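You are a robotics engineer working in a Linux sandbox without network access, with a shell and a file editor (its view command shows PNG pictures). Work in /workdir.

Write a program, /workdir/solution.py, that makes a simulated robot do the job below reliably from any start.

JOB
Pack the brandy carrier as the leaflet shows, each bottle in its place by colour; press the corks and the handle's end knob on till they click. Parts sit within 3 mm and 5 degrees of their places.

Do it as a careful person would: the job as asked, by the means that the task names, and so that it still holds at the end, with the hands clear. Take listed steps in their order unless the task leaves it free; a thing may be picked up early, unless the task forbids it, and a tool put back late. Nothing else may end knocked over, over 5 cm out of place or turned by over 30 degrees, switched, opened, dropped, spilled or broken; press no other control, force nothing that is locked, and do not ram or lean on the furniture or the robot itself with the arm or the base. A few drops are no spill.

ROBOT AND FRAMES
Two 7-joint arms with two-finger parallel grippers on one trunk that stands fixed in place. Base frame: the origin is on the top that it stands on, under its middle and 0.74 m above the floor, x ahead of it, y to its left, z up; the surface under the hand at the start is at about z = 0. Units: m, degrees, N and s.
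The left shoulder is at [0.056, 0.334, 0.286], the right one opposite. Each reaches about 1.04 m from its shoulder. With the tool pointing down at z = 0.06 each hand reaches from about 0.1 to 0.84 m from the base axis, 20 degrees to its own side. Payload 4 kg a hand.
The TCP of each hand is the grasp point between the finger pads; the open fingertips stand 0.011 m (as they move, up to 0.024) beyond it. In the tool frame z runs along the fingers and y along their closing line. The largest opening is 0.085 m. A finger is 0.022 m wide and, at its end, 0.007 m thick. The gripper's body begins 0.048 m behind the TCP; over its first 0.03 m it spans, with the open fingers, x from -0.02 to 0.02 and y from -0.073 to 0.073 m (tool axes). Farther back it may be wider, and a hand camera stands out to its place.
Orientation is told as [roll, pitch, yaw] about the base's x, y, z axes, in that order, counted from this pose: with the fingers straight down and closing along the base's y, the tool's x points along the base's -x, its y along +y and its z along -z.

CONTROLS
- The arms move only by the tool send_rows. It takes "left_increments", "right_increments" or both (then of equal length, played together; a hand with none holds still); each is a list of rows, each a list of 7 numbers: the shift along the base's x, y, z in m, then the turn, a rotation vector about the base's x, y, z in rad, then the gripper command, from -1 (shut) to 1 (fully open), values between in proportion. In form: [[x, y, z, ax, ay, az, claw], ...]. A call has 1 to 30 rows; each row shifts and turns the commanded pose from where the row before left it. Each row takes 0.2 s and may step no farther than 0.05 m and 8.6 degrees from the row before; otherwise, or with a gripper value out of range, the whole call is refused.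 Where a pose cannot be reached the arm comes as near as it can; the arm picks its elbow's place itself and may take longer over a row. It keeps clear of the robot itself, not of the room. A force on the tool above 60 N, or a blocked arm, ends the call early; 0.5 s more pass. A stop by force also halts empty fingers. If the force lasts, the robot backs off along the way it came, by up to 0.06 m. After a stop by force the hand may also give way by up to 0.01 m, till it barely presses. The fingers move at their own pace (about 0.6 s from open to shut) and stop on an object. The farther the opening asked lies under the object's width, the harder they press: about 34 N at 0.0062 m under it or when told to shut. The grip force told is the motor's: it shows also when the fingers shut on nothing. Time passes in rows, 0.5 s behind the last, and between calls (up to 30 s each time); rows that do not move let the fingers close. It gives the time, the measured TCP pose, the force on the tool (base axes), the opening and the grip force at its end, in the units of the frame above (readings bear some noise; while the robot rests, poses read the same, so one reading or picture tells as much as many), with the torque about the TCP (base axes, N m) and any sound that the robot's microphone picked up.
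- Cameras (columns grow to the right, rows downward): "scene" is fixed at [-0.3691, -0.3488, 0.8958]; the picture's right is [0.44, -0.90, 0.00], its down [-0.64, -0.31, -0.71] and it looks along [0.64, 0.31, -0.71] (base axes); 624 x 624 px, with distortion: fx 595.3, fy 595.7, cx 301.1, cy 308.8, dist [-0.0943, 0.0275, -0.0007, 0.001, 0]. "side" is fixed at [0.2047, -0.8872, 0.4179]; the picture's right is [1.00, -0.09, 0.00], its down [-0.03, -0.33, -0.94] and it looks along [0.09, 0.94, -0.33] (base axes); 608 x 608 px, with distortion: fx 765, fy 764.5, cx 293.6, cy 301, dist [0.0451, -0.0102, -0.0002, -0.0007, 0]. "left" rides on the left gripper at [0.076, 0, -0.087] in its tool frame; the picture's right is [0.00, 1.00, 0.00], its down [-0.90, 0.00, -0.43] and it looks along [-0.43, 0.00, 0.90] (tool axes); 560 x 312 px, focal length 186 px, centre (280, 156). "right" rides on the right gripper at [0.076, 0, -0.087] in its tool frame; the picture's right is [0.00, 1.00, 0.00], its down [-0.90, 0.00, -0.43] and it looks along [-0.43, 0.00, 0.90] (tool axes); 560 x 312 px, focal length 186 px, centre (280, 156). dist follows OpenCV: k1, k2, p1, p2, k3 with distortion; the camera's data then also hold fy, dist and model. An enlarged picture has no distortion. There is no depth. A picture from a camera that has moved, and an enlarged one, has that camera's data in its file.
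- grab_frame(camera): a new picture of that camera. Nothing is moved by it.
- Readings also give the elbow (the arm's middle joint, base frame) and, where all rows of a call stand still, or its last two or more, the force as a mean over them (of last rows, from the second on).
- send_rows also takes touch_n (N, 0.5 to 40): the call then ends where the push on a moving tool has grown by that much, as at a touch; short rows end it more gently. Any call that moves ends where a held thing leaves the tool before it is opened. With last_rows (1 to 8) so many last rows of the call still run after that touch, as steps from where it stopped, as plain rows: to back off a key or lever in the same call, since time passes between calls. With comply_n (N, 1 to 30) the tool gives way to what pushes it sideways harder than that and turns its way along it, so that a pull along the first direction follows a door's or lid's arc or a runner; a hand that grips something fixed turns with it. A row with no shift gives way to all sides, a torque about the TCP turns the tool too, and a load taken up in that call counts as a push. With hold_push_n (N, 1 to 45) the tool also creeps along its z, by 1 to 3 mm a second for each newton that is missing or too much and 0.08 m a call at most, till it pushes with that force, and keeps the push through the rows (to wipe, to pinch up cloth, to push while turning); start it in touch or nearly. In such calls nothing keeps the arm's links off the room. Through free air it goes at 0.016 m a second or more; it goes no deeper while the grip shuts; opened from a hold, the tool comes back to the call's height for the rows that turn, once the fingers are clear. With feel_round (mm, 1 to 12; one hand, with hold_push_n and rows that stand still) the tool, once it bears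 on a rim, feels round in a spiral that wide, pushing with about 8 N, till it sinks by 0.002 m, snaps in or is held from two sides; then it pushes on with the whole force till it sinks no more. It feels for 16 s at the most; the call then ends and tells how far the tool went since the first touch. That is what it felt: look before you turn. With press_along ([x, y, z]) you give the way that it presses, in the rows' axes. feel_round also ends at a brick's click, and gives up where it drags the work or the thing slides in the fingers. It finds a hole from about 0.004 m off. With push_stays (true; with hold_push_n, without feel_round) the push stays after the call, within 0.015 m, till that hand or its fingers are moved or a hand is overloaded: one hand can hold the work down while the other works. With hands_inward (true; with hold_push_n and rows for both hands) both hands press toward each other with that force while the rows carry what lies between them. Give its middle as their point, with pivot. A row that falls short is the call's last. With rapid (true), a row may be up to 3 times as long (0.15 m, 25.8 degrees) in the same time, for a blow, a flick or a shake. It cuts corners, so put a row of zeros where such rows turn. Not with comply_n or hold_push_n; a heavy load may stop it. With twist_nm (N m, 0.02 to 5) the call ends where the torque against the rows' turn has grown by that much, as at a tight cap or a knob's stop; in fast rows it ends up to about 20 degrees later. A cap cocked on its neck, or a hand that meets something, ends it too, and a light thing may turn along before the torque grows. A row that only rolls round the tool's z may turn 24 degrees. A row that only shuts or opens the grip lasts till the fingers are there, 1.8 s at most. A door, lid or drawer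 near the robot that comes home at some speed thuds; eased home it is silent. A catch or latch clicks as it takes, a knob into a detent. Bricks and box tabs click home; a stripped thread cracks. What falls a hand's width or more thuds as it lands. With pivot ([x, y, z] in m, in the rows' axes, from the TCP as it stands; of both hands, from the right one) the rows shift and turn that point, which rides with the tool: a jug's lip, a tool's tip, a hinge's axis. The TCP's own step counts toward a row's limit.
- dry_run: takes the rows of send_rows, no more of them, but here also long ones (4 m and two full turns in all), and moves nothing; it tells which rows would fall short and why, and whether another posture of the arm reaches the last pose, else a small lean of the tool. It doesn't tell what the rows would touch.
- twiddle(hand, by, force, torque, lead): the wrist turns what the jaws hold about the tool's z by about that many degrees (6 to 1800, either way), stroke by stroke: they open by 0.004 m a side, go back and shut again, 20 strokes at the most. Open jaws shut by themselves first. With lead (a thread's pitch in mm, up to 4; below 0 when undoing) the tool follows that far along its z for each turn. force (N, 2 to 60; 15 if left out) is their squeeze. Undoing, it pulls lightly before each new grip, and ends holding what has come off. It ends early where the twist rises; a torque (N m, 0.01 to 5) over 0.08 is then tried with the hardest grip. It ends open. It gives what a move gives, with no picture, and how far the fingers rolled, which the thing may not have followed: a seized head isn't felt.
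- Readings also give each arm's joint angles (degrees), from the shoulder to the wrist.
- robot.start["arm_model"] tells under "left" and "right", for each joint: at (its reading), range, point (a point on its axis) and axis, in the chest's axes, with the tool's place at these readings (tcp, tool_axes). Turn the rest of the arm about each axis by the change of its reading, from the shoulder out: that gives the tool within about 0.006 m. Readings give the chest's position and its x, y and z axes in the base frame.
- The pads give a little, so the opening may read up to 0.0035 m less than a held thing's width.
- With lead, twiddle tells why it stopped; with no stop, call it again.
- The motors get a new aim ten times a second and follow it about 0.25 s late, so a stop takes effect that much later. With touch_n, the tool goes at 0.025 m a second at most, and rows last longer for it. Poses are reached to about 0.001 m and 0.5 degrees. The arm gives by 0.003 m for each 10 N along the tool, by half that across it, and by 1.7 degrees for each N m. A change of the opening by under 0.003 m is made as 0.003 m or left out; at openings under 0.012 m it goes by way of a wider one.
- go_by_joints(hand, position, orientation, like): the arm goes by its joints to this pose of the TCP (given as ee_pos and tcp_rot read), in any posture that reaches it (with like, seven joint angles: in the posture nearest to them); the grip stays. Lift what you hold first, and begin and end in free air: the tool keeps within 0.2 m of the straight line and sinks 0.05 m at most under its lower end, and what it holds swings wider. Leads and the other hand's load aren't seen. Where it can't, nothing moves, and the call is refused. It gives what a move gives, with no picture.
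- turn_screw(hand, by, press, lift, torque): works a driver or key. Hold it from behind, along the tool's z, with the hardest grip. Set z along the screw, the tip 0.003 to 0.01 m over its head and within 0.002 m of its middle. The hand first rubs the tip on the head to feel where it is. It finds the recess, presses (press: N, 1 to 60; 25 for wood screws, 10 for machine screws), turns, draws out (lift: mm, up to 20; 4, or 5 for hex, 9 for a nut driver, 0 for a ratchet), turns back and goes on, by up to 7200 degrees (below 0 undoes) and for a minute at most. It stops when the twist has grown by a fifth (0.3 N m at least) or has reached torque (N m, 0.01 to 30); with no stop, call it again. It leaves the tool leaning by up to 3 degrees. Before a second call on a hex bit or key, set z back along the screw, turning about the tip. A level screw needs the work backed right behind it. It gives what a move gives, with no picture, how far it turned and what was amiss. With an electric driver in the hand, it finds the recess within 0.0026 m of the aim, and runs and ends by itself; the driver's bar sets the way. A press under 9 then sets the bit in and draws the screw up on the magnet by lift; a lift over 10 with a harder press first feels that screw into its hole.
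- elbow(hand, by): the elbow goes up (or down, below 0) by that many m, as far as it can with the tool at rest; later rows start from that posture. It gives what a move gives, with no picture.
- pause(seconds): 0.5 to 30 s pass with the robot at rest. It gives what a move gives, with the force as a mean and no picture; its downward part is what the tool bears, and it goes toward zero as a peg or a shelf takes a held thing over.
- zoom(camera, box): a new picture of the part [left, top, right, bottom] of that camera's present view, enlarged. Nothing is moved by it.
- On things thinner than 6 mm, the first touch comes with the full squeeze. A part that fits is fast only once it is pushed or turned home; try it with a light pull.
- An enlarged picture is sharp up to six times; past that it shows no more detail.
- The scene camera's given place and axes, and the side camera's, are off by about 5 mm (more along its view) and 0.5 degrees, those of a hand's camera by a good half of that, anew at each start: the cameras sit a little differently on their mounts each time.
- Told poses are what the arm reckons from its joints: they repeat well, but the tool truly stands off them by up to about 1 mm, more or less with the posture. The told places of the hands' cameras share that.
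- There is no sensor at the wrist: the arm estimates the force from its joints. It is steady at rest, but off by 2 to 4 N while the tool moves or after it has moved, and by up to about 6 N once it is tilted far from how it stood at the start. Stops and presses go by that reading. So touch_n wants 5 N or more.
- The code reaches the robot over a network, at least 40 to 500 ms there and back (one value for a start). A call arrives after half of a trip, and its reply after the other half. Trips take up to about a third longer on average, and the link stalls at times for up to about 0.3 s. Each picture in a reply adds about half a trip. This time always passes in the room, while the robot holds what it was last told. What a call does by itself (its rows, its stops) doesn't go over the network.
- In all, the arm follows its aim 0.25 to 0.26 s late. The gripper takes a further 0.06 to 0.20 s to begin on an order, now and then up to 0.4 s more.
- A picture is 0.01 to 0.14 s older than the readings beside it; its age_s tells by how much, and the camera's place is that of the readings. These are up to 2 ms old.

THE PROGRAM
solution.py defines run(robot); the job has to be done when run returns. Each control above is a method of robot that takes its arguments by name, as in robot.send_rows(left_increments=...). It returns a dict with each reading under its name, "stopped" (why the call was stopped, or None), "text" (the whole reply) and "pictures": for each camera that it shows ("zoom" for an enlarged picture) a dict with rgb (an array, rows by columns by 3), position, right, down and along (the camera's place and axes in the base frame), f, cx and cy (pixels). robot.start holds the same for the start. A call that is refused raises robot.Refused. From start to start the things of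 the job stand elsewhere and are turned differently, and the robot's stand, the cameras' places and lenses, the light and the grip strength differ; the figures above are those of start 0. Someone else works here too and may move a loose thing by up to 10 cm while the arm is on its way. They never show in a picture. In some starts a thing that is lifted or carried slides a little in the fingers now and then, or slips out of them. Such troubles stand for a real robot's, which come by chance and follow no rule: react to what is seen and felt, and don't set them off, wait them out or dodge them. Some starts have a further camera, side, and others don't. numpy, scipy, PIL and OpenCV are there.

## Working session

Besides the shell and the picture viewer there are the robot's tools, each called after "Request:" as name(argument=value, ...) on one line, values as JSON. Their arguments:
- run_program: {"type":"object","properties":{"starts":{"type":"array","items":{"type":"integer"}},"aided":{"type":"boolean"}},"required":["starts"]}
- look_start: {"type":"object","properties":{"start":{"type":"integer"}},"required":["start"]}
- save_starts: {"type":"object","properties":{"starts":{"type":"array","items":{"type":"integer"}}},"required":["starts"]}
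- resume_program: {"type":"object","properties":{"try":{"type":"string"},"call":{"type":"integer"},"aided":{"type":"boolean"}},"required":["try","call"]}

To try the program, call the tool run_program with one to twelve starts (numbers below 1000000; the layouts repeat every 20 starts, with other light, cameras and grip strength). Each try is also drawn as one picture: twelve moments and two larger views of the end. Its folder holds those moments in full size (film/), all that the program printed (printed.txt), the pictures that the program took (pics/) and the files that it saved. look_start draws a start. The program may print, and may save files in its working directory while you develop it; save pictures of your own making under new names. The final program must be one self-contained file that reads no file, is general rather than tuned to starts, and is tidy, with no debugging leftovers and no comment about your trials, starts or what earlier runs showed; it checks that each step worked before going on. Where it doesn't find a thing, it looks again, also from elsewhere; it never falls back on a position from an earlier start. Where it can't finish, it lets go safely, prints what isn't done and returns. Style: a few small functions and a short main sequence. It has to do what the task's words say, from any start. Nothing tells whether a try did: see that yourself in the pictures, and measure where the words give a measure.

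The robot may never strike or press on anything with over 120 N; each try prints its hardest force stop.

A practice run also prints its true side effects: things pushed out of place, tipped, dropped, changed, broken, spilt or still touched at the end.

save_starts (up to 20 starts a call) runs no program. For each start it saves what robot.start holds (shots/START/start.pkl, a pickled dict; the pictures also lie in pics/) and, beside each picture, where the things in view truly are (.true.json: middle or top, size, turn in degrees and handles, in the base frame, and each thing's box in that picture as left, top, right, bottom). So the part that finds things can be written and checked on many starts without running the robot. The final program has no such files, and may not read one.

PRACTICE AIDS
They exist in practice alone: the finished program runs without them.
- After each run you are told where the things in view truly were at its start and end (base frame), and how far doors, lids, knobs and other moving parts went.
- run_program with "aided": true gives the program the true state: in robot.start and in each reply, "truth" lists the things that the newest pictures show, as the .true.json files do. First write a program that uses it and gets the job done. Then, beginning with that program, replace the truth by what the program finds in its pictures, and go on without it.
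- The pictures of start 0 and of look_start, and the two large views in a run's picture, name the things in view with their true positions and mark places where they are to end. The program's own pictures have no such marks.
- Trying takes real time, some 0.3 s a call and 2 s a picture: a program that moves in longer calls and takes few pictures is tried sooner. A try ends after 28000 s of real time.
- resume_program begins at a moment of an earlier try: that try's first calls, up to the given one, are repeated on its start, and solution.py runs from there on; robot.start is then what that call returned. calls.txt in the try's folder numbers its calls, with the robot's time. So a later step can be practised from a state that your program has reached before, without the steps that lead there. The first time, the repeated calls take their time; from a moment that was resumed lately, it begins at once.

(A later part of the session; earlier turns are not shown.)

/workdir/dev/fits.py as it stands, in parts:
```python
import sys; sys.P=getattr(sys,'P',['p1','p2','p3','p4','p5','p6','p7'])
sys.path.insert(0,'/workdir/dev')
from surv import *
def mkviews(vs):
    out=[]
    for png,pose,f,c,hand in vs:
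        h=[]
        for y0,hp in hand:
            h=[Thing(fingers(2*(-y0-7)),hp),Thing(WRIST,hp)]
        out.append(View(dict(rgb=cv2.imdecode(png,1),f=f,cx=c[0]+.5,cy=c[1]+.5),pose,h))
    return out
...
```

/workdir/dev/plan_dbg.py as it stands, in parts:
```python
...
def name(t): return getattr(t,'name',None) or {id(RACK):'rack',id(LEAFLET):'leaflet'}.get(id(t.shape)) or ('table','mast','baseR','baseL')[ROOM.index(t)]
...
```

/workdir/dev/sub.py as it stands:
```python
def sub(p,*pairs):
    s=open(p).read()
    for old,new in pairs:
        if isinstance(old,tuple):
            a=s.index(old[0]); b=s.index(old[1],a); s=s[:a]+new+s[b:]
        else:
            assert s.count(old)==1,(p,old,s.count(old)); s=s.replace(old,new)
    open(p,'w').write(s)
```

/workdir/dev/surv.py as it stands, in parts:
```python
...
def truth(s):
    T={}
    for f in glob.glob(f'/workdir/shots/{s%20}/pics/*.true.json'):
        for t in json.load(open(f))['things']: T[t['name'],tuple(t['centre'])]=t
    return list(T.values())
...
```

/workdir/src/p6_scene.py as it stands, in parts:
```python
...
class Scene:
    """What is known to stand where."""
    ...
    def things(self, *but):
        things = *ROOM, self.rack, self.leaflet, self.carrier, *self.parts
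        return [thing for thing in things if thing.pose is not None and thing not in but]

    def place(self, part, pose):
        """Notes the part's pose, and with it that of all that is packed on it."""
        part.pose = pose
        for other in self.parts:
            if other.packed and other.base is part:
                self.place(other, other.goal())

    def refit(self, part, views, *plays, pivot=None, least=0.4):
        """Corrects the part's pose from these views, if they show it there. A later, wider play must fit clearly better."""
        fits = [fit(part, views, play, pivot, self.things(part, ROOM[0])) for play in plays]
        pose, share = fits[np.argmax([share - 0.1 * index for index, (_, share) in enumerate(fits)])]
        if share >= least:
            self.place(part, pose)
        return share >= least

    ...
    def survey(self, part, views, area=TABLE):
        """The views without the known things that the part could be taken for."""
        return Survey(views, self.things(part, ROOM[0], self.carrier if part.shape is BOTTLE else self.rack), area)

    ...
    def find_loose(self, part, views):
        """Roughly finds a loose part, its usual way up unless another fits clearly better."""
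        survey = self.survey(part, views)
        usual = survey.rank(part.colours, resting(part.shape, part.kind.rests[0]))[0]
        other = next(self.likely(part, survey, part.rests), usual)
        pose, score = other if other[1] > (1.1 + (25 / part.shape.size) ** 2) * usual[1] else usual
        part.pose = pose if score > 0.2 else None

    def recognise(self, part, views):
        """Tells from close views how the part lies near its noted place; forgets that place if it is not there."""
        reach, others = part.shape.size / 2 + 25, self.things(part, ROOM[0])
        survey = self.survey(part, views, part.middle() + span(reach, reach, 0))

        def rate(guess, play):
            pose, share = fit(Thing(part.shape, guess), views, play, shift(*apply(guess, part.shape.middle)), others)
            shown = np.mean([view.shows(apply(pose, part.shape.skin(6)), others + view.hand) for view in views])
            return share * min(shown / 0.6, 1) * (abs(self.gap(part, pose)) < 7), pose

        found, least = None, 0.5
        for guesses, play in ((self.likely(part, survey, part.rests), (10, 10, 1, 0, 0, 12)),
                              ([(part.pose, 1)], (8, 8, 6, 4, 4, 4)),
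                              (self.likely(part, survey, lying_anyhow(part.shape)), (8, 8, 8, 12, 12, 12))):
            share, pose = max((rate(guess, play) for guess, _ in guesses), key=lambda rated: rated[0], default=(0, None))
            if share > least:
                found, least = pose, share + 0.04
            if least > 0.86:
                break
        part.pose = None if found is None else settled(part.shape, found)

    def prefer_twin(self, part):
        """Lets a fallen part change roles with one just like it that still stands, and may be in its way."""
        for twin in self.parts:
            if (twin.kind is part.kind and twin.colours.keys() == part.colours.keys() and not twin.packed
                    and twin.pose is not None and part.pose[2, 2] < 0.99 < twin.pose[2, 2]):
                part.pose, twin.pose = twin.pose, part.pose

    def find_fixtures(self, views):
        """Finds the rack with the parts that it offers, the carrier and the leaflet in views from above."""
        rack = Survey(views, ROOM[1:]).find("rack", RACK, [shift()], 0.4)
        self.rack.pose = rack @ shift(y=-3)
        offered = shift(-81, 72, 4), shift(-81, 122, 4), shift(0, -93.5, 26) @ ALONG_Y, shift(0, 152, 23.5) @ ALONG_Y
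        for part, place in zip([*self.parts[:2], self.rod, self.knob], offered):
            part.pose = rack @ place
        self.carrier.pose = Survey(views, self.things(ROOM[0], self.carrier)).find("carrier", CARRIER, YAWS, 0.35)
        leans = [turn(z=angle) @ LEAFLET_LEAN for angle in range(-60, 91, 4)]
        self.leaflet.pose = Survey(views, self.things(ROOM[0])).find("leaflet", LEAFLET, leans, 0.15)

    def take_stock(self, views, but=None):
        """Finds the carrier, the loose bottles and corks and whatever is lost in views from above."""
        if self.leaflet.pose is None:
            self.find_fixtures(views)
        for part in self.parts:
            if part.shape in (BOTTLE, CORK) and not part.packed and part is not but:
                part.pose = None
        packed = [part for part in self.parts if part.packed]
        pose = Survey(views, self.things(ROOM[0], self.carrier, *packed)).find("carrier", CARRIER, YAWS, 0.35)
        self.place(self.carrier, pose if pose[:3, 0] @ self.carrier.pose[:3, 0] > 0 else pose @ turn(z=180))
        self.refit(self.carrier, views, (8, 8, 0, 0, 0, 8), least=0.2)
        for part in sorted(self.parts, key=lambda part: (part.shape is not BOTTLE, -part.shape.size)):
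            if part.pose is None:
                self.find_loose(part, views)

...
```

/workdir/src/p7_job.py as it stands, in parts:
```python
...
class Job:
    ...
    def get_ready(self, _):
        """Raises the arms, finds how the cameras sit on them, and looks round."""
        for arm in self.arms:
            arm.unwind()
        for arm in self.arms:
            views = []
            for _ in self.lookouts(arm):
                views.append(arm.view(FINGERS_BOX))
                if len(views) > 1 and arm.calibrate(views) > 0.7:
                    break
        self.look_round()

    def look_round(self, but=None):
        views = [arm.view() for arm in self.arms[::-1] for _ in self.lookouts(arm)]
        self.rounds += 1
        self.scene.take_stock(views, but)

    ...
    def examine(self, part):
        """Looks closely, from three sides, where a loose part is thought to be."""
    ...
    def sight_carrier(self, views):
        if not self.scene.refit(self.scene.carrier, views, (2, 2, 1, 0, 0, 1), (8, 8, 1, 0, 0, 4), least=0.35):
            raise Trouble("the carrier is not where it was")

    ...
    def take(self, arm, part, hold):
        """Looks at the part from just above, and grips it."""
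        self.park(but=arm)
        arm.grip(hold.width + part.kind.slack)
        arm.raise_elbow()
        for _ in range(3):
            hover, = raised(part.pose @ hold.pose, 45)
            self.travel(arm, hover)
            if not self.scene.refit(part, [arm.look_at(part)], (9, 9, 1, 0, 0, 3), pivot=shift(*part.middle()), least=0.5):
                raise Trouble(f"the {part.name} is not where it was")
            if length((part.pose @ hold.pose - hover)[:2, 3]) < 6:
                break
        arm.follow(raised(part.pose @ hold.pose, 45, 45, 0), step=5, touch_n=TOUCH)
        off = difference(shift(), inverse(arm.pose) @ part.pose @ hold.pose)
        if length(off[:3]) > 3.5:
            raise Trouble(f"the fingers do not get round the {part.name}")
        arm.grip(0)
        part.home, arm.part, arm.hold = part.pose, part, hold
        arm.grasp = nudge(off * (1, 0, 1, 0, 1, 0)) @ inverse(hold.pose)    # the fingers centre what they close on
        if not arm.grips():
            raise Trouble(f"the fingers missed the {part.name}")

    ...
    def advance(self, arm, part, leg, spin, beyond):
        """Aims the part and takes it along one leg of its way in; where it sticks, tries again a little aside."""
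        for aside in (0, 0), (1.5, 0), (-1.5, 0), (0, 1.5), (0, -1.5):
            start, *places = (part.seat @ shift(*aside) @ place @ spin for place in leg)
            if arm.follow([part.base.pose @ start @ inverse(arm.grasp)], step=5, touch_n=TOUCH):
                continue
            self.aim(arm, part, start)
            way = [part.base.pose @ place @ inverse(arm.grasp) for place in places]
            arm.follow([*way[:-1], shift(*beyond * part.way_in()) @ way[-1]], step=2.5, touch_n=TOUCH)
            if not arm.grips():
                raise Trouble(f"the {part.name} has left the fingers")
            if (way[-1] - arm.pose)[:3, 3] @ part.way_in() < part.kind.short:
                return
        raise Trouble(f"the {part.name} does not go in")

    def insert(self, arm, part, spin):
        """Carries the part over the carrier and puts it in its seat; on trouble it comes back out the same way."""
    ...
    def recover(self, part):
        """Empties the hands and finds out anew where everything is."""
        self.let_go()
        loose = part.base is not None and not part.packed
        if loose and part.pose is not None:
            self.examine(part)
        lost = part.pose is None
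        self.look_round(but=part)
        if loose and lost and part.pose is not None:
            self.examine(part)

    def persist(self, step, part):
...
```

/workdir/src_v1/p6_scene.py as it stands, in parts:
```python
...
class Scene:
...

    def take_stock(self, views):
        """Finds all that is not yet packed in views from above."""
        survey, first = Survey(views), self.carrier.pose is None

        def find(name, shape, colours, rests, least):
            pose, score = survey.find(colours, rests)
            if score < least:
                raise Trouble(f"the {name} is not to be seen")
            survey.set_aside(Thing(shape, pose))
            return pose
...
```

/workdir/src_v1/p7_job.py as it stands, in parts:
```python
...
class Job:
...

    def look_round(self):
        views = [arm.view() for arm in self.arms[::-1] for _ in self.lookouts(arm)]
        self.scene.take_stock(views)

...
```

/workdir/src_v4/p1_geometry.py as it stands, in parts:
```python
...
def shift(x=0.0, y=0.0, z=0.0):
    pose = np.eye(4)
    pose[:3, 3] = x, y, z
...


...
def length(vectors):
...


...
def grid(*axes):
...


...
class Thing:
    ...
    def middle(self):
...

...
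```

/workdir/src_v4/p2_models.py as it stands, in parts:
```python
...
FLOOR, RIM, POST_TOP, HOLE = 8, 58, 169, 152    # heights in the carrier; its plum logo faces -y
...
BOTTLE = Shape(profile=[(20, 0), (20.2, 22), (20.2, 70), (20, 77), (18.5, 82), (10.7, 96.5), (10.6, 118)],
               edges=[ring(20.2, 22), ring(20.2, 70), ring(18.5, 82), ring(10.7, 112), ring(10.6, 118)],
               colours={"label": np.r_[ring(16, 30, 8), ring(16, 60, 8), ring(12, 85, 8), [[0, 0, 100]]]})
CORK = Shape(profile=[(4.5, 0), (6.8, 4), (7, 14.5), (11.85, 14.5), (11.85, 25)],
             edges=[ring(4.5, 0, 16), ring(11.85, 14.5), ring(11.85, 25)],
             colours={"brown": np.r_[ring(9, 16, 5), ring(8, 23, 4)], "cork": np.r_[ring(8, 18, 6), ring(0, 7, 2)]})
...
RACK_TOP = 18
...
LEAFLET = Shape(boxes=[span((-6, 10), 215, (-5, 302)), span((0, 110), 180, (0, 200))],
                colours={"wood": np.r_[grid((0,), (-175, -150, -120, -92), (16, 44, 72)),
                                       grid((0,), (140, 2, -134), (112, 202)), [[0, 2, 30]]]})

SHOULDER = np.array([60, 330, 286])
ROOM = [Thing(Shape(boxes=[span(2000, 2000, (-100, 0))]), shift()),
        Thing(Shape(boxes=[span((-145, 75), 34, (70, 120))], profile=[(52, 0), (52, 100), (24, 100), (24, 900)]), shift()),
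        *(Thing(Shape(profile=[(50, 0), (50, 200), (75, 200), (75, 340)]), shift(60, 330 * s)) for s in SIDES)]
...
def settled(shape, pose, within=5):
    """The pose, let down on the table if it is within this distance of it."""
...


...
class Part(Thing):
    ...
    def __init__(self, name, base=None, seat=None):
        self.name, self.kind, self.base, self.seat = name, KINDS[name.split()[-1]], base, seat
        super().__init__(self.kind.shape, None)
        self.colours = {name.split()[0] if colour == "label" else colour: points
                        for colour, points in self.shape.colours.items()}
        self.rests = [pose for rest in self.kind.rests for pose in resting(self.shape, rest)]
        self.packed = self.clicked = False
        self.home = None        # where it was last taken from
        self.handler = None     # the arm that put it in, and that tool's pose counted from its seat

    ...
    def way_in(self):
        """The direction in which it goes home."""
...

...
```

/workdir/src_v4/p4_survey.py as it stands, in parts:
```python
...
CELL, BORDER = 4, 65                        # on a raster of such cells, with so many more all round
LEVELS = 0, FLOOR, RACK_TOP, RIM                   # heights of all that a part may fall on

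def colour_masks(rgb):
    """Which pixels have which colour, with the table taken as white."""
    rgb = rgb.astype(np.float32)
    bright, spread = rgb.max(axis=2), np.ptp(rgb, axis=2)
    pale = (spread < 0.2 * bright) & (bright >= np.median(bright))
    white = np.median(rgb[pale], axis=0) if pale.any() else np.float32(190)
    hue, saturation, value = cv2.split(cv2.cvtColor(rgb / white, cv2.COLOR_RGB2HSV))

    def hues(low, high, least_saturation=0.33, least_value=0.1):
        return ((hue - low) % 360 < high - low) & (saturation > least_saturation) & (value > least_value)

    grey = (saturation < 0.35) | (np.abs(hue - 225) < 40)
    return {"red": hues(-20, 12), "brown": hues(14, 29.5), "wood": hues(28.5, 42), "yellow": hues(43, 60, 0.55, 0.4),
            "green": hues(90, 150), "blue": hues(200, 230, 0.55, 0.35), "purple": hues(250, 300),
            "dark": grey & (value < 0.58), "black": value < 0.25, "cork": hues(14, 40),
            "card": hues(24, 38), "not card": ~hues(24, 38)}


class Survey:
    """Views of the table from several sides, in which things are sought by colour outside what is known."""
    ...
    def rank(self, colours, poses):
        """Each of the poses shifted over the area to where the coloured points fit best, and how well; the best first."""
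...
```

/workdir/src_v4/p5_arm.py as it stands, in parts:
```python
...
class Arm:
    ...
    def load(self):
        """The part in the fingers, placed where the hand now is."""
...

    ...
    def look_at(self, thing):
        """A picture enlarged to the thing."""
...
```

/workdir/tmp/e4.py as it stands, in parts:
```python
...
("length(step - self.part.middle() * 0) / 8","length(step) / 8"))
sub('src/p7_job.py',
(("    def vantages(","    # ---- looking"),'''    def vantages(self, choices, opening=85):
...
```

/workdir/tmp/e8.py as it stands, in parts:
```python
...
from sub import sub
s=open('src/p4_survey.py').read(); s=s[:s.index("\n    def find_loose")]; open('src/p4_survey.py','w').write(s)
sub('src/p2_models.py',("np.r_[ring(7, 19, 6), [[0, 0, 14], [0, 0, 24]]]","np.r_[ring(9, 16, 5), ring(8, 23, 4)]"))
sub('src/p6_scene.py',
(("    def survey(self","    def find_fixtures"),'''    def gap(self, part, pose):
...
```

View /workdir/tmp/m.jpg

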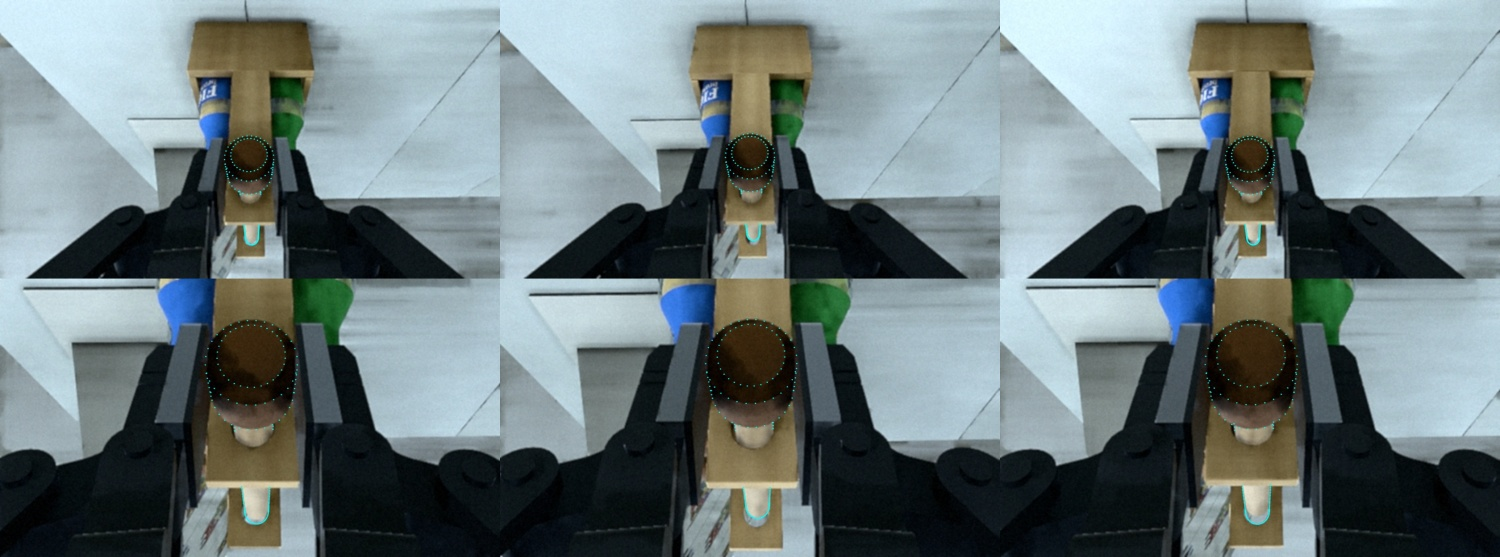

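```bash
cd /workdir; for r in 014_start107 019_start402; do echo == $r; awk '/^advance right handle rod/{n++} n==3{print} n==4{exit}' runs/$r/log.txt | sed -E "s/ +/ /g; s/ cpu.*//; s/\[ /[/g; s/ e[0-9]+ / /; s/stopped in.*/STOP/" | awk '/fit/{k++; if(k%2==0) next} {print}' | cut -c1-150 | head -24; done; for r in 019_start402 019_start414 019_start417; do echo == $r; awk '/^advance left end knob/{n++} n==1{print} n==1&&/^release/{exit}' runs/$r/log.txt | sed -E "s/ +/ /g; s/ cpu.*//; s/\[ /[/g; s/ e[0-9]+ / /; s/stopped in.*/STOP/" | awk '/fit/{k++; if(k%2==0) next} {print}' | cut -c1-150 | head -14; done
```

```text
== 014_start107
advance right handle rod 
 1360.8 r n1 {'touch_n': 7} -> [405. -146. 169.4] h269.6 t-29.6 err[-0.4 0.2 0.1 0. -0. 0.1] F[-1. -4. 1.] w21.6 g30 
 fit228 carrier share 0.79 d[0.74 0.03 -0.63 0. 0. -0.01] at [405.97 -17.9 0.61] yaw -90.2
 fit230 handle rod share 0.86 d[0.11 0.05 0.16 0.06 -0.8 0.14] at [405.14 -142.34 153.02] yaw 85.2
 1365.7 r n1 -> [405.7 -146.9 168.9] h269.6 t-29.2 err[0.2 0. 0.1 0.4 0.3 -0. ] F[-0. -4. 1.] w21.6 g30 
 1368.1 r n1 {'touch_n': 7} -> [405.8 -137.5 168.7] h269.6 t-28.8 err[0.3 -8.6 -0.1 0. -0. -0. ] F[-0. -5. 2.] w21.6 g30 STOP
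 1369.4 r n1 {'touch_n': 7} -> [405.2 -147.1 170.5] h269.6 t-28.8 err[-0.3 -0.2 0.2 0. -0.1 -0.1] F[-0. -3. 1.] w21.6 g30 
 fit232 carrier share 0.76 d[-0.25 -0.08 0.19 0. 0. -0.04] at [405.89 -17.65 0.8 ] yaw -90.3
 fit234 handle rod share 0.86 d[0.04 0.01 0.1 0. -0.47 0.01] at [405.18 -143.11 154.46] yaw 85.9
 1374.1 r n1 -> [405. -146.4 170.7] h269.6 t-28.1 err[-0.3 0.3 0. -0.2 0. -0. ] F[-0. -2. 0.] w21.6 g29 
 1376.5 r n1 {'touch_n': 7} -> [405.6 -136.4 170.2] h269.6 t-28.1 err[0.3 -7.7 -0.5 -0.2 0. -0. ] F[-1. -2. 1.] w21.6 g29 STOP
 1378.0 r n1 {'touch_n': 7} -> [405.1 -146.8 169.1] h269.7 t-28.5 err[-0.2 -0.1 1.4 0.2 -0.1 0. ] F[0. -3. 4.] w21.6 g30 
 fit236 carrier share 0.80 d[-1.61 0.51 0.1 0. 0. 0.01] at [406.41 -16.04 0.9 ] yaw -90.3
 fit238 handle rod share 0.84 d[-0.07 -0. 0.17 0. 0.32 0. ] at [405.44 -143.3 152.55] yaw -53.1
 1382.7 r n1 -> [405.5 -145.7 168.3] h269.7 t-28.5 err[-0.3 -0.4 0.5 -0.1 -0.1 0. ] F[0. -5. 5.] w21.6 g30 
 1385.1 r n1 {'touch_n': 7} -> [405.9 -135.1 167.2] h269.6 t-28.8 err[-0. -7.8 -0.6 0.2 0.4 -0. ] F[-1. -5. 0.] w21.6 g30 STOP
 1386.7 r n1 {'touch_n': 7} -> [406.8 -145. 168.3] h270.0 t-28.5 err[-0.5 0.3 -1. -0.1 0.2 0.4] F[-2. -4. 1.] w21.6 g30 
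 fit240 carrier share 0.81 d[-0.62 -0.22 -0.19 0. 0. 0.06] at [406.19 -15.43 0.71] yaw -90.2
 fit242 handle rod share 0.61 d[0.16 0.07 0.12 -0.01 -0.75 0.03] at [406.55 -141.17 151.79] yaw 101.6
 1391.3 r n1 -> [407. -145.2 169.9] h269.9 t-26.4 err[-0.3 -0.6 0. -0. -0.2 0. ] F[-5. -4. -0.] w21.6 g30 
 fit244 carrier share 0.81 d[0.11 0.32 0.01 0. 0. 0.15] at [406.51 -15.54 0.72] yaw -90.0
 fit246 handle rod share 0.83 d[-0.02 -0.01 0.01 -0. 0.03 -0.01] at [407.07 -141.68 152.73] yaw -18.4
 1396.0 r n1 -> [408.4 -145.1 169.9] h-89.7 t-26.4 err[0.4 -0.4 0. -0. 0. 0.3] F[-5. -6. 1.] w21.6 g31 
 1398.6 r n1 {'touch_n': 7} -> [408.8 -126. 170.3] h270.0 t-26.4 err[0.8 0.7 0.4 -0. -0.1 -0. ] F[-1. -5. 1.] w21.6 g30 
== 019_start402
advance right handle rod 
 1210.3 r n1 {'touch_n': 7} -> [362.9 -85.6 170.8] h270.0 t-24.3 err[-0.4 -0.7 -0. 0.1 -0.1 0. ] F[-2. -2. 1.] w21.6 g41 
 fit226 carrier share 0.74 d[0.02 0.27 -0.96 0. 0. -0.13] at [363.12 43.82 0.1 ] yaw -90.0
 fit228 handle rod share 0.84 d[-0.31 0.06 -0.07 0.08 0.94 0.22] at [362.46 -81.21 153.25] yaw -89.8
 1214.1 r n1 -> [363.7 -84. 169.9] h270.0 t-24.9 err[0.5 1.2 0.2 -0.2 0.2 -0.1] F[-2. -2. 2.] w21.6 g41 
 1216.2 r n1 {'touch_n': 7} -> [363.3 -76.1 169.8] h270.0 t-24.9 err[0.1 -8.9 0.1 -0.2 -0.2 -0.1] F[-2. -1. 1.] w21.6 g41 STOP
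 1217.6 r n1 {'touch_n': 7} -> [363.2 -85.5 171. ] h269.9 t-25.2 err[-0. -0.3 -0.2 0.1 -0.1 -0.2] F[-1. -1. 1.] w21.6 g41 
 fit230 carrier share 0.79 d[-0.77 -0.02 -0.09 0. 0. -0.07] at [363.11 44.6 0. ] yaw -90.0
 fit232 handle rod share 0.84 d[0.05 0. 0.03 0.02 -0.2 0.04] at [362.89 -81.68 153.24] yaw 64.1
 1221.2 r n1 -> [363. -85. 170.9] h270.0 t-25.1 err[-0.1 -0.6 -0.2 0.2 -0.1 -0.1] F[-1. -2. 1.] w21.6 g41 
 1223.7 r n1 {'touch_n': 7} -> [363. -66.9 171.1] h270.0 t-24.8 err[-0.1 -0.5 0. -0.1 0.4 -0.1] F[-1. -2. -3.] w21.6 g41 
== 019_start402
advance left end knob 
 1290.2 l n1 {'touch_n': 7} -> [363.8 153.8 172.2] h270.0 t-0.5 err[0.5 -0.5 0.4 0.4 -0.1 0. ] F[-0. 1. 0.] w21.6 g41 
 fit249 carrier share 0.86 d[2. 0.61 -0.32 0. 0. -0.06] at [363.83 42.77 -0.53] yaw -90.1
 fit251 end knob share 0.77 d[-0.19 -0.1 0.15 0.03 0.04 -0.04] at [363.57 140.98 152.34] yaw 168.9
 1293.3 l n1 -> [364.6 152.1 171.4] h270.0 t-0.4 err[0.6 -0. -0.2 0.2 -0.1 0.1] F[-2. 1. 1.] w21.6 g41 
 1295.9 l n1 {'touch_n': 7} -> [363.3 138.4 172. ] h270.0 t-0.0 err[-0.6 10.3 0.4 -0.2 -0.3 0.1] F[-1. -0. -0.] w21.6 g42 STOP
 1297.4 l n1 {'touch_n': 7} -> [364.2 152. 172.7] h269.6 t-0.4 err[0.2 -0.1 -0.4 0.2 0.1 -0.3] F[-0. 0. -1.] w21.6 g40 
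 fit253 carrier share 0.86 d[0.04 -0.35 -0.01 0. 0. -0.05] at [363.48 42.73 -0.54] yaw -90.2
 fit255 end knob share 0.69 d[-0.23 0.07 0.02 -0.03 0.21 -0. ] at [363.82 138.76 152.6 ] yaw -169.9
 1300.6 l n1 -> [364.1 151. 174.5] h-89.9 t-2.2 err[0.3 0.2 0.8 -0.2 0. 0.2] F[-0. 2. -1.] w21.6 g40 
 1303.5 l n1 {'touch_n': 7} -> [364. 128.7 172.7] h269.8 t-2.6 err[0.2 1.9 -1. 0.2 0.1 -0.1] F[-1. 5. -0.] w21.6 g41 
release left
== 019_start414
advance left end knob 
 1224.4 l n1 {'touch_n': 7} -> [325.6 228.8 172.4] h269.7 t-0.8 err[-0.4 -0.4 -0.3 0.1 -0.3 -0. ] F[1. 1. -0.] w21.7 g39 
 fit246 carrier share 0.76 d[-0.42 -0.84 0. 0. 0. -0.2 ] at [324.63 121.43 -0.48] yaw -90.4
 fit248 end knob share 0.85 d[-0.01 -0.02 0.06 0.01 -0.09 -0.03] at [325.93 217.16 150.99] yaw -2.1
 1226.7 l n1 -> [326.1 229.8 172.4] h269.8 t-0.7 err[0.6 0.2 -0.4 0.1 0.2 0.3] F[1. 1. -1.] w21.7 g38 
 1229.2 l n1 {'touch_n': 7} -> [325.9 215.1 173.1] h269.3 t-0.4 err[0.6 9.5 0.3 -0.2 0.1 -0.2] F[1. 0. -1.] w21.7 g39 STOP
 1230.4 l n1 {'touch_n': 7} -> [325.2 229.6 173.6] h269.4 t-1.0 err[-0.3 0. -0.7 0.4 0.1 -0.1] F[1. 1. 0.] w21.7 g39 
 fit250 carrier share 0.82 d[-0.1 -0.24 -0.08 0. 0. 0.02] at [324.39 121.54 -0.56] yaw -90.4
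 fit252 end knob share 0.79 d[-0.08 0.06 -0.06 -0.02 0.1 0.04] at [324.51 217.08 152.1 ] yaw 154.9
 1232.6 l n1 -> [324.8 230.2 174.7] h269.7 t-0.6 err[-0.4 0.6 0.6 -0.1 -0.2 0.1] F[0. 2. -0.] w21.7 g38 
 1235.3 l n1 {'touch_n': 7} -> [325.1 206.9 173.1] h269.8 t-0.9 err[0. 1.3 -1. 0.2 -0.2 0.2] F[2. 7. 0.] w21.7 g39 
release left
== 019_start417
advance left end knob 
 1192.5 l n1 {'touch_n': 7} -> [285.5 115.7 174.6] h-90.0 t14.7 err[-0.5 0.3 -0.5 -0.1 0.2 0.1] F[0. -2. -0.] w21.6 g40 
 fit246 carrier share 0.70 d[0.82 -0.99 0.01 0. 0. -0.09] at [284.62 0.04 -0.37] yaw -90.3
 fit248 end knob share 0.77 d[-0.02 -0.02 0.04 0. -0.06 0.02] at [285.37 97.24 151.27] yaw -157.1
 1196.1 l n1 -> [284.7 115. 175.8] h-89.9 t14.7 err[-0.5 0.4 0.7 -0. 0.1 0.2] F[1. -1. -1.] w21.6 g41 
 1198.7 l n1 {'touch_n': 7} -> [284.9 99.5 175.3] h269.5 t14.4 err[-0.2 8.9 0.2 0.3 -0.2 -0.3] F[-0. -2. 0.] w21.6 g40 STOP
 1200.6 l n1 {'touch_n': 7} -> [285.7 115.1 175.9] h-89.9 t14.8 err[0.5 0.5 -0.7 -0.1 0.2 0.3] F[1. -3. -1.] w21.6 g41 
 fit250 carrier share 0.71 d[-0.09 -0.12 -0.01 0. 0. -0.02] at [284.5 0.12 -0.38] yaw -90.3
 fit252 end knob share 0.80 d[-0.03 -0. -0.02 -0.01 0.09 0.02] at [285.46 96.16 152.56] yaw -125.9
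 1204.2 l n1 -> [285.3 114.5 177. ] h269.4 t14.4 err[0.2 -0.2 0.5 0.2 -0.2 -0.4] F[1. -2. -1.] w21.6 g41 
 1207.7 l n1 {'touch_n': 7} -> [284.9 92.7 175.8] h-89.8 t14.5 err[-0.1 2. -0.7 0.1 0.1 0.3] F[1. 0. -0.] w21.6 g41 STOP
release left
```

```bash
cd /workdir; for x in "402 176" "400 122" "400 211" "415 204"; do set -- $x; echo == $x; grep -A22 -E "^  fit$2 " runs/019_start$1/log.txt | grep -E "fit|^  -> " | sed -E "s/ +/ /g; s/ cpu.*//; s/array//g" | cut -c1-200|head -3; done; grep -B6 -A22 "fingers missed" runs/019_start414/log.txt | grep -E "fit|^  -> |touch_n| g[1-9]" | sed -E "s/ +/ /g; s/ cpu.*//; s/array//g" | cut -c1-200|head -8; grep -E "stock" runs/019_start402/log.txt | grep -o -E "\(\"[a-z]+ bottle's cork\", [^)]*\)" | head -6 | tr '\n' ' '; python3 -c "
import cv2,numpy as np
f=lambda r,n: cv2.imread(f'runs/019_start{r}/fit{n:03d}.jpg')[:624]
m=np.vstack([np.hstack([f(402,176),f(400,122)]),np.hstack([f(400,211),f(412,163)])]); cv2.imwrite('tmp/m.jpg',cv2.resize(m,None,fx=.55,fy=.55,interpolation=cv2.INTER_AREA))"
```

```text
== 402 176
 fit176 yellow bottle's cork share 0.00 d[0. 0. 0. 0. 0. 0.] at [ 328. -276. 0.] yaw 0.0
 fit177 recognise yellow bottle's cork [(0.73, 64, 159, [285.0, -257.0, 4.0]), (0.73, 64, 158, [285.0, -257.0, 4.0]), (0.72, 64, 158, [285.0, -257.0, 4.0]), (0.72, 65, 158, [285.0, -257.0, 4.0])]
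 -> (([ 274., -253., 10.]), 'z', ([-0.84, 0.33, 0.43]), 'y', ([-0.36, -0.93, 0. ]))
== 400 122
 fit122 red bottle's cork share 0.12 d[ 9.55 -12.93 -0.04 0. 0. 0.03] at [283.44 -41.52 -0.18] yaw -0.0
 fit123 recognise red bottle's cork [(0.29, 67, 33, [314.0, -11.0, 3.0]), (0.28, 74, 18, [308.0, -4.0, 3.0]), (0.28, 54, 14, [314.0, -2.0, -2.0]), (0.28, 64, 33, [316.0, -8.0, 4.0])]
 -> None
== 400 211
 fit211 green bottle's cork share 0.22 d[ 3.24 -6.14 0.2 0. 0. 0.01] at [335.24 -2.14 0.2 ] yaw 0.0
 fit212 recognise green bottle's cork [(0.72, 89, 29, [319.0, -6.0, 12.0]), (0.7, 89, 29, [319.0, -6.0, 12.0]), (0.7, 90, 29, [319.0, -6.0, 12.0]), (0.69, 90, 29, [319.0, -6.0, 12.0])]
 -> (([330., -0., 12.]), 'z', ([0.88, 0.48, 0. ]), 'y', ([-0.48, 0.88, 0. ]))
== 415 204
 fit204 green bottle's cork share 0.41 d[ 0.22 -0.28 0.01 0. 0. 0.08] at [ 186.97 -244.07 0.23] yaw 0.0
 fit205 recognise green bottle's cork [(0.67, 63, -90, [186.0, -223.0, 5.0]), (0.66, 63, -90, [186.0, -223.0, 5.0]), (0.66, 63, -90, [186.0, -223.0, 5.0]), (0.65, 64, -90, [186.0, -223.0, 5.0])]
 -> (([ 186., -234., 10.]), 'z', ([-0. , -0.9 , 0.43]), 'y', ([ 1., -0., 0.]))
 fit193 green bottle's cork share 0.94 d[ 1.89 -0.28 -0.34 0. 0. 0.02] at [ 185.89 -104.28 -0.34] yaw 0.0
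 883.3 l n3 {'touch_n': 7} -> [ 186. -104.5 36.9] h-74.9 t-0.1 err[ 0.1 -0.2 -0.3 0.1 -0.2 0.1] F[ 0. 1. -1.] w48.1 g0 e31 
 884.5 l n1 -> [ 186.1 -104.5 37.2] h-74.9 t-0.0 err[ 0.1 0. 0.3 -0.1 -0. -0. ] F[ 0. 1. -1.] w0.0 g30 e31 
 890.8 l n1 -> [ 186.1 -104.5 37.2] h-74.9 t-0.0 err[0. 0. 0. 0. 0. 0.] F[ 0. 1. -1.] w0.0 g30 e31 
 fit194 recognise green bottle's cork [(0.25, 64, 180, [145.0, -145.0, -2.0]), (0.25, 64, 180, [148.0, -146.0, 4.0]), (0.22, 49, 179, [154.0, -145.0, -7.0]), (0.21, 67, 174, [160.0, -146.0, 8.0])]
 -> None
("red bottle's cork", [496.0, -20.0], 0) ("black bottle's cork", [636.0, -168.0], 0) ("blue bottle's cork", [188.0, -220.0], 0) ("purple bottle's cork", [132.0, -212.0], 0) ("yellow bottle's cork", [328.0, -276.0], 0) ("green bottle's cork", [220.0, 92.0], 0) 
```

View /workdir/tmp/m.jpg

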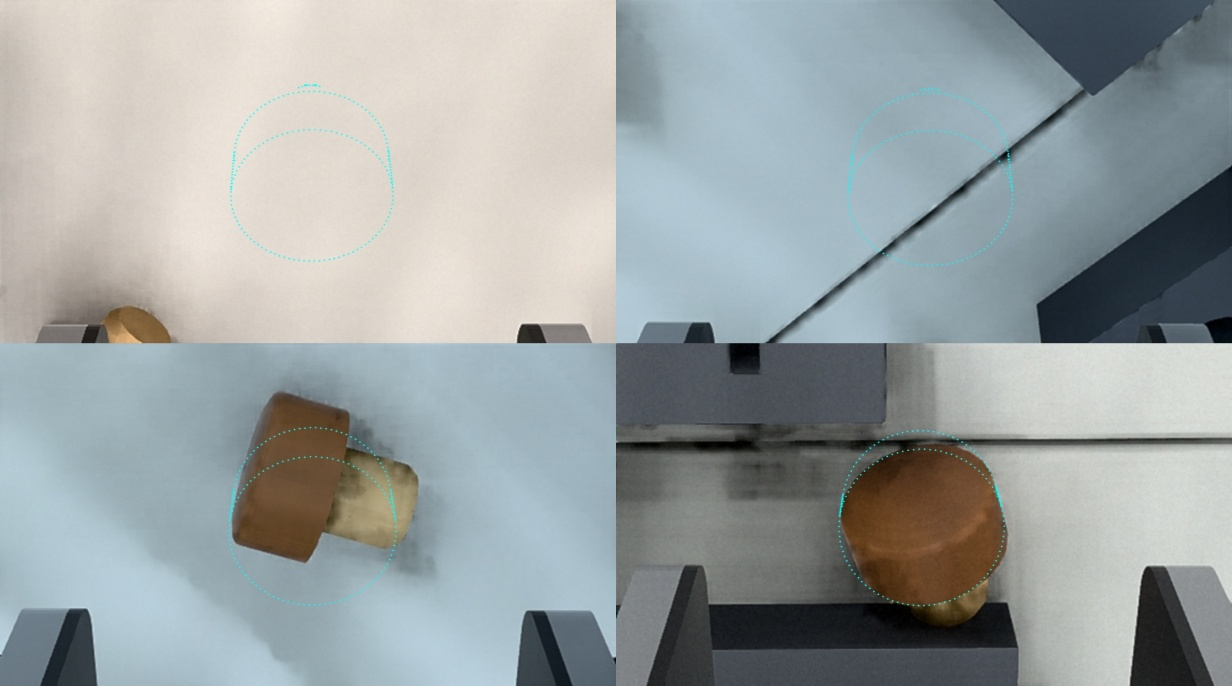

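```bash
cd /workdir; export OMP_NUM_THREADS=1 OPENBLAS_NUM_THREADS=1; python3 - <<'E'
import sys; sys.path.insert(0,'dev')
from sub import sub
sub('src/p2_models.py',
('''                colours={"wood": np.r_[grid((0,), (-175, -150, -120, -92), (16, 44, 72)),
                                       grid((0,), (140, 2, -134), (112, 202)), [[0, 2, 30]]]})
''','''                colours={"ink": np.r_[grid((0,), (-175, -150, -120, -92), (18, 44, 70)), grid((0,), (-18, 2, 20), (30, 55)),
                                      grid((0,), (140, 2, -134), (116, 205))],
                         "paper": np.r_[grid((0,), (-200, -70, -45, 50, 90), (25, 60)), grid((0,), (-180, -70, 70), (125,)),
                                        grid((0,), (-134, 0), (98, 170))]})
'''),
('''        self.packed = self.clicked = False
''','''        self.packed = self.clicked = False
        self.rough = False      # whether its pose is only known from afar
'''))
sub('src/p4_survey.py',
('''    grey = (saturation < 0.35) | (np.abs(hue - 225) < 40)
''','''    grey, card, ink = (saturation < 0.35) | (np.abs(hue - 225) < 40), hues(24, 38), hues(-40, 90, 0.25, 0.05)
'''),
('''"card": hues(24, 38), "not card": ~hues(24, 38)}''','''"card": card, "not card": ~card, "ink": ink, "paper": ~ink}'''),
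('''LEVELS = 0, FLOOR, RACK_TOP, RIM                   # heights''','''LEVELS = 0, FLOOR, RACK_TOP, RIM            # heights'''))
sub('src/p6_scene.py',
('''        part.pose = pose
        for other in self.parts:''','''        part.pose, part.rough = pose, False
        for other in self.parts:'''),
('''        part.pose = pose if score > 0.2 else None
''','''        part.pose, part.rough = pose if score > 0.2 else None, True
'''),
('''        part.pose = None if found is None else settled(part.shape, found)
''','''        part.pose, part.rough = None if found is None else settled(part.shape, found), False
'''),
('''                part.pose, twin.pose = twin.pose, part.pose
''','''                part.pose, part.rough, twin.pose, twin.rough = twin.pose, twin.rough, part.pose, part.rough
'''),
('''LEAFLET, leans, 0.15)''','''LEAFLET, leans, 0.5)'''),
('''    def take_stock(self, views, but=None):
        """Finds the carrier, the loose bottles and corks and whatever is lost in views from above."""''',
'''    def take_stock(self, views):
        """Finds the carrier, and the parts that are lost or have not been seen closely, in views from above."""'''),
('''            if part.shape in (BOTTLE, CORK) and not part.packed and part is not but:
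''','''            if part.rough:
'''))
sub('src/p7_job.py',
('''    def look_round(self, but=None):''','''    def look_round(self):'''),
('''take_stock(views, but)''','''take_stock(views)'''),
('''        self.look_round(but=part)
''','''        self.look_round()
'''),
('''            if not self.scene.refit(part, [arm.look_at(part)], (9, 9, 1, 0, 0, 3), pivot=shift(*part.middle()), least=0.5):
''','''            if not self.scene.refit(part, [arm.look_at(part)], (9, 9, 1, 0, 0, 3), pivot=shift(*part.middle()),
                                    least=0.68 if part.rough else 0.5):
'''),
('''            if (way[-1] - arm.pose)[:3, 3] @ part.way_in() < part.kind.short:
''','''            if part is self.scene.rod:      # it may have shoved the carrier along instead of going in
                self.sight_carrier([arm.look_at(self.scene.carrier)])
            if (part.base.pose @ places[-1] - part.pose)[:3, 3] @ part.way_in() < part.kind.short:
'''))
E
cat > dev/stock_all.py <<'E'
import sys; sys.path.insert(0,'/workdir/dev')
from fits import *
REF={0:(440,448,-13),1:(600,316,0),2:(548,300,-16),3:(536,384,-8),4:(584,316,0),5:(472,348,0),6:(480,288,4),7:(588,228,-4),8:(452,300,0),9:(562,230,8),10:(596,268,4),11:(552,272,8),12:(582,272,0),13:(556,228,-4),14:(584,310,-8),15:(528,286,4),16:(566,364,-4),17:(472,232,0),18:(568,292,4),19:(550,260,-8)}
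NAMES=dict(red='cherry',black='walnut',blue='fig',purple='plum',yellow='quince',green='sage')
for f in sorted(glob.glob('/workdir/runs/*/survey01.pkl'))[int(sys.argv[1])::int(sys.argv[2])]:
    run=f.split('/')[-2]; s=int(run.split('start')[1])
    try: vs=mkviews(pickle.load(open(f,'rb'))['views'])
    except Exception as e: print(run,'old'); continue
    sc=Scene(); T=truth(s)
    try: sc.take_stock(vs)
    except Trouble as e: print(run,'TROUBLE',e,flush=True); continue
    bad=[]; low={}
    for p in [sc.carrier]+sc.parts[:-1]:
        if p.pose is None: bad.append(p.name+':None'); continue
        key=NAMES[p.name.split()[0]] if p.shape is BOTTLE else p.name.split()[-1]
        e=min(length(p.middle()[:2]-1000*np.array(t['centre'][:2])) for t in T if key in t['name'])
        if e>9 or (p.shape in (BOTTLE,CORK) and p.pose[2,2]<.99): bad.append(f'{p.name}:{e:.0f}t{np.degrees(np.arccos(p.pose[2,2])):.0f}')
    c=sc.parts[8]; S=sc.survey(c,vs); true=min(sc.survey(k,vs).rank(k.colours,k.rests[:1])[0][1] for k in sc.parts[12:14])
    S=Survey(vs,[t for t in sc.things(ROOM[0],sc.rack)]); pose,false=S.rank(c.colours,c.rests[:1])[0]
    lf=sc.leaflet.pose; x,y,a=REF[s%20]
    print(run.replace('start',''),f'leaf {length(lf[:2,3]-(x,y)):.0f} cork {true:.2f}/{false:.2f}',pose[:2,3],*bad,flush=True)
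E
(timeout 575 python3 dev/stock_all.py 0 2 > tmp/o0.txt 2>&1 &  timeout 575 python3 dev/stock_all.py 1 2 > tmp/o1.txt 2>&1; wait); cat tmp/o0.txt tmp/o1.txt | sort | sed -E 's/ +/ /g'
```

```text
012_13 leaf 0 cork 0.59/0.16 [ 496. -224.]
012_14 leaf 2 cork 0.65/0.16 [480. -36.]
012_17 leaf 4 cork 0.62/0.15 [ 436. -248.]
012_18 leaf 0 cork 0.62/0.16 [ 420. -248.]
012_19 leaf 4 cork 0.60/0.07 [480. -84.]
012_20 leaf 6 cork 0.68/0.10 [296. -84.]
012_25 leaf 6 cork 0.63/0.15 [ 432. -140.]
012_26 leaf 0 cork 0.59/0.14 [ 392. -132.]
012_29 leaf 8 cork 0.63/0.11 [ 480. -236.]
012_32 leaf 7 cork 0.48/0.15 [ 452. -140.]
012_35 leaf 2 cork 0.52/0.09 [444. -80.]
012_36 leaf 4 cork 0.48/0.09 [ 480. -136.]
013_21 leaf 9 cork 0.68/0.09 [492. -84.]
013_23 leaf 9 cork 0.66/0.23 [ 160. -508.]
013_24 leaf 0 cork 0.72/0.14 [ 156. -540.]
013_27 leaf 0 cork 0.61/0.05 [ 424. -196.]
013_28 leaf 4 cork 0.66/0.08 [ 296. -216.]
013_30 leaf 0 cork 0.61/0.06 [ 492. -180.]
013_38 leaf 4 cork 0.62/0.15 [ 420. -248.]
013_39 leaf 2 cork 0.65/0.04 [480. -84.]
013_45 leaf 9 cork 0.63/0.04 [ 448. -348.]
013_49 leaf 8 cork 0.66/0.16 [ 416. -272.]
013_55 leaf 6 cork 0.55/0.09 [432. -80.]
013_56 leaf 2 cork 0.53/0.08 [ 480. -136.]
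014_101 leaf 9 cork 0.62/0.11 [484. -88.]
014_103 leaf 9 cork 0.67/0.21 [ 708. -540.]
014_104 leaf 0 cork 0.61/0.13 [408. -88.]
014_105 leaf 8 cork 0.61/0.06 [ 456. -344.]
014_107 leaf 0 cork 0.65/0.04 [ 508. -356.]
014_108 leaf 0 cork 0.64/0.13 [ 404. -228.]
014_109 leaf 8 cork 0.70/0.15 [ 496. -232.]
014_110 leaf 0 cork 0.63/0.12 [ 508. -280.]
014_115 leaf 2 cork 0.53/0.17 [ 452. -176.]
014_116 leaf 2 cork 0.55/0.08 [ 424. -196.]
014_118 leaf 4 cork 0.55/0.15 [ 492. -204.]
014_119 leaf 4 cork 0.68/0.14 [ 400. -140.]
015_200 leaf 4 cork 0.64/0.13 [320. -84.]
015_201 leaf 9 cork 0.65/0.17 [480. -84.]
015_202 leaf 0 cork 0.59/0.11 [480. -80.]
015_203 leaf 8 cork 0.58/0.22 [ 708. -540.]
015_205 leaf 8 cork 0.61/0.09 [ 432. -140.]
015_206 leaf 6 cork 0.63/0.08 [ 404. -228.]
015_209 leaf 8 cork 0.62/0.16 [ 404. -272.]
015_211 leaf 6 cork 0.56/0.11 [480. -88.]
015_213 leaf 0 cork 0.61/0.12 [ 480. -236.]
015_214 leaf 2 cork 0.63/0.12 [ 156. -540.]
015_217 leaf 0 cork 0.61/0.10 [ 492. -184.]
015_218 leaf 4 cork 0.50/0.03 [ 500. -284.]
016_115 leaf 2 cork 0.50/0.44 [352. -72.] carrier:48t0
017_300 leaf 4 cork 0.61/0.08 [ 88. -540.]
017_301 leaf 9 cork 0.67/0.08 [ 508. -296.]
017_302 leaf 0 cork 0.65/0.05 [ 508. -180.]
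017_303 leaf 8 cork 0.65/0.19 [ 160. -504.]
017_305 leaf 0 cork 0.48/0.08 [ 444. -128.]
017_306 leaf 0 cork 0.55/0.09 [ 404. -344.]
017_309 leaf 6 cork 0.59/0.14 [ 496. -232.]
017_311 leaf 0 cork 0.62/0.08 [ 508. -184.]
017_313 leaf 0 cork 0.66/0.14 [ 492. -232.]
017_314 leaf 7 cork 0.64/0.16 [404. -84.]
017_317 leaf 4 cork 0.62/0.11 [ 492. -184.]
```

```bash
cd /workdir; export OMP_NUM_THREADS=1 OPENBLAS_NUM_THREADS=1; python3 - <<'E'
import sys; sys.path.insert(0,'dev')
from sub import sub
sub('src/p7_job.py',
('''        loose = part.base is not None and not part.packed
        if loose and part.pose is not None:
            self.examine(part)
        lost = part.pose is None
        self.look_round()
        if loose and lost and part.pose is not None:
            self.examine(part)
''','''        part.rough = part.base is not None and not part.packed
        if part.rough and part.pose is not None:
            self.examine(part)
        self.look_round()
        if part.rough and part.pose is not None:
            self.examine(part)
'''))
E
sed -i "s|sorted(glob.glob('/workdir/runs/\*/survey01.pkl'))|sorted(glob.glob('/workdir/runs/'+sys.argv[3]+'/survey01.pkl'))|" dev/stock_all.py
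(timeout 575 python3 dev/stock_all.py 0 2 '01[89]*' > tmp/o0.txt 2>&1 &  timeout 575 python3 dev/stock_all.py 1 2 '01[89]*' > tmp/o1.txt 2>&1; wait); cat tmp/o0.txt tmp/o1.txt | sort | sed -E 's/ +/ /g; s/\[.*\]//' | paste - - -; cat dev/smoke.py | head -70
```

```text
018_320 leaf 4 cork 0.69/0.10 	018_321 leaf 9 cork 0.65/0.10 	018_322 leaf 6 cork 0.65/0.12 
018_324 leaf 4 cork 0.62/0.12 	018_327 leaf 4 cork 0.66/0.20 	018_328 leaf 4 cork 0.61/0.14 
018_330 leaf 4 cork 0.62/0.09 	018_332 leaf 7 cork 0.65/0.12 	018_335 leaf 4 cork 0.55/0.08 
018_336 leaf 2 cork 0.60/0.06 	018_337 leaf 4 cork 0.62/0.12 	018_339 leaf 2 cork 0.68/0.11 
019_400 leaf 4 cork 0.60/0.07 	019_402 leaf 4 cork 0.65/0.15 	019_405 leaf 9 cork 0.60/0.04 
019_406 leaf 6 cork 0.60/0.07 	019_411 leaf 0 cork 0.62/0.12 	019_412 leaf 4 cork 0.63/0.10 
019_413 leaf 6 cork 0.62/0.12 	019_414 leaf 2 cork 0.66/0.14 	019_415 leaf 2 cork 0.55/0.09 
019_417 leaf 6 cork 0.66/0.09 	019_418 leaf 4 cork 0.62/0.10 	019_419 leaf 8 cork 0.55/0.07 
"""Runs the BUILT solution.py on a kinematic mock (vision stubbed) to catch code errors. smoke.py LAYOUT [drop-at-nth-grip ...]"""
import sys,os,pickle,time; sys.path.insert(0,'/workdir/dev')
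import numpy as np, layout as L
from scipy.spatial.transform import Rotation as Ro
os.makedirs('/workdir/tmp/smoke',exist_ok=True); os.chdir('/workdir/tmp/smoke'); os.system('rm -f *')
src=open('/workdir/solution.py').read(); head,_,hooks=src.partition('# ================================================================ dev hooks')
G={}; exec(compile(head,'solution','exec'),G)
s=int(sys.argv[1]); drops=set(map(int,sys.argv[2:])); true=L.job_from_truth(s,pickle.load(open('/workdir/tmp/leaf.pkl','rb'))[s]).scene
G['fit']=lambda thing,views,play,pivot=None,others=(),tolerance=.2:(thing.pose,.9)
def stock(self,views,but=None):
    if self.carrier.pose is None:
        self.rack.pose,self.leaflet.pose=true.rack.pose,true.leaflet.pose; self.carrier.pose=true.carrier.pose
    for p,t in zip(self.parts,true.parts):
        if p.pose is None: p.pose=t.pose
G['Survey'].rank=lambda self,c,poses:[(poses[0],0)]
G['Scene'].take_stock=stock; G['Scene'].face_logo=lambda self,view:True
J=[]; ji=G['Job'].__init__
def jinit(self,r): ji(self,r); J.append(self)
G['Job'].__init__=jinit
tk=G['Job'].take
def take(self,arm,part,hold):
    R.width=hold.width; R.n+=1
    try: tk(self,arm,part,hold)
    finally: R.width=0
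    if R.n in drops: R.drop=True
G['Job'].take=take
exec(compile('\n'*head.count('\n')+hooks,'solution','exec'),G)
class Robot:
    class Refused(Exception): pass
    width=0; n=0; drop=False; t=0; calls=0
    def __init__(s):
        s.P={h:G['shift'](400,y,350)@G['pointing'](0) for h,y in (('left',300),('right',-100))}; s.W=dict(left=85,right=85); s.C=dict(left=1,right=1); s.start=s.reply()
    def reply(s,text='ok',stopped=None):
        s.calls+=1; r=dict(time=s.t,text=text,stopped=stopped)
        for h,p in s.P.items():
            post=J[0].arms[h=='right'].posture(p) if J else None
            r.update({h+'_ee_pos':p[:3,3]/1000,h+'_tcp_rot':Ro.from_matrix((p@G['turn'](y=180))[:3,:3]).as_euler('xyz',degrees=True),h+'_grip_width':s.W[h]/1000,h+'_force':[0,0,0],h+'_grip_force':0,h+'_elbow':post[0]/1000 if post else [0,0,0]})
        return r
    def send_rows(s,left_increments=None,right_increments=None,touch_n=None,hold_push_n=None):
        for h,rows in (('left',left_increments),('right',right_increments)):
            if rows is None: continue
            assert 1<=len(rows)<=30; s.t+=.2*len(rows)+.7
            for r in rows:
                assert np.linalg.norm(r[:3])<=.05 and np.linalg.norm(r[3:6])<=.15 and -1<=r[6]<=1,r
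                p=s.P[h].copy(); p[:3,3]+=1000*np.array(r[:3]); p[:3,:3]=Ro.from_rotvec(r[3:6]).as_matrix()@p[:3,:3]; s.P[h]=p
                if r[6]!=s.C[h]: s.C[h]=r[6]; s.W[h]=max((r[6]+1)*42.5,s.width if r[6]==-1 else 0)
                if s.drop: s.drop=False; s.W[h]=0; return s.reply(stopped='stopped in row 1 (x): the held thing left the tool')
        return s.reply('heard: snap' if touch_n and touch_n>20 else 'ok')
    def go_by_joints(s,hand,position,orientation,like):
        p=G['shift'](*1000*np.array(position)); p[:3,:3]=Ro.from_euler('xyz',orientation,degrees=True).as_matrix(); s.P[hand]=p@G['turn'](y=180); return s.reply()
    def elbow(s,hand,by): return s.reply()
    def pic(s,h):
        c=s.P[h]@G['CAMERA']; return dict(rgb=np.zeros((312,560,3),np.uint8),position=c[:3,3]/1000,right=c[:3,0],down=c[:3,1],along=c[:3,2],f=186.2,cx=280,cy=156)
    def grab_frame(s,camera): return dict(pictures={camera:s.pic(camera if camera in s.P else "left")})
    def zoom(s,camera,box):
        assert 0<=box[0]<box[2]<=560 and 0<=box[1]<box[3]<=312,box
        return dict(pictures=dict(zoom=s.pic(camera)))
R=Robot(); t=time.time(); G['run'](R); print('smoke done: sim',round(R.t),'calls',R.calls,'real',round(time.time()-t))
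```

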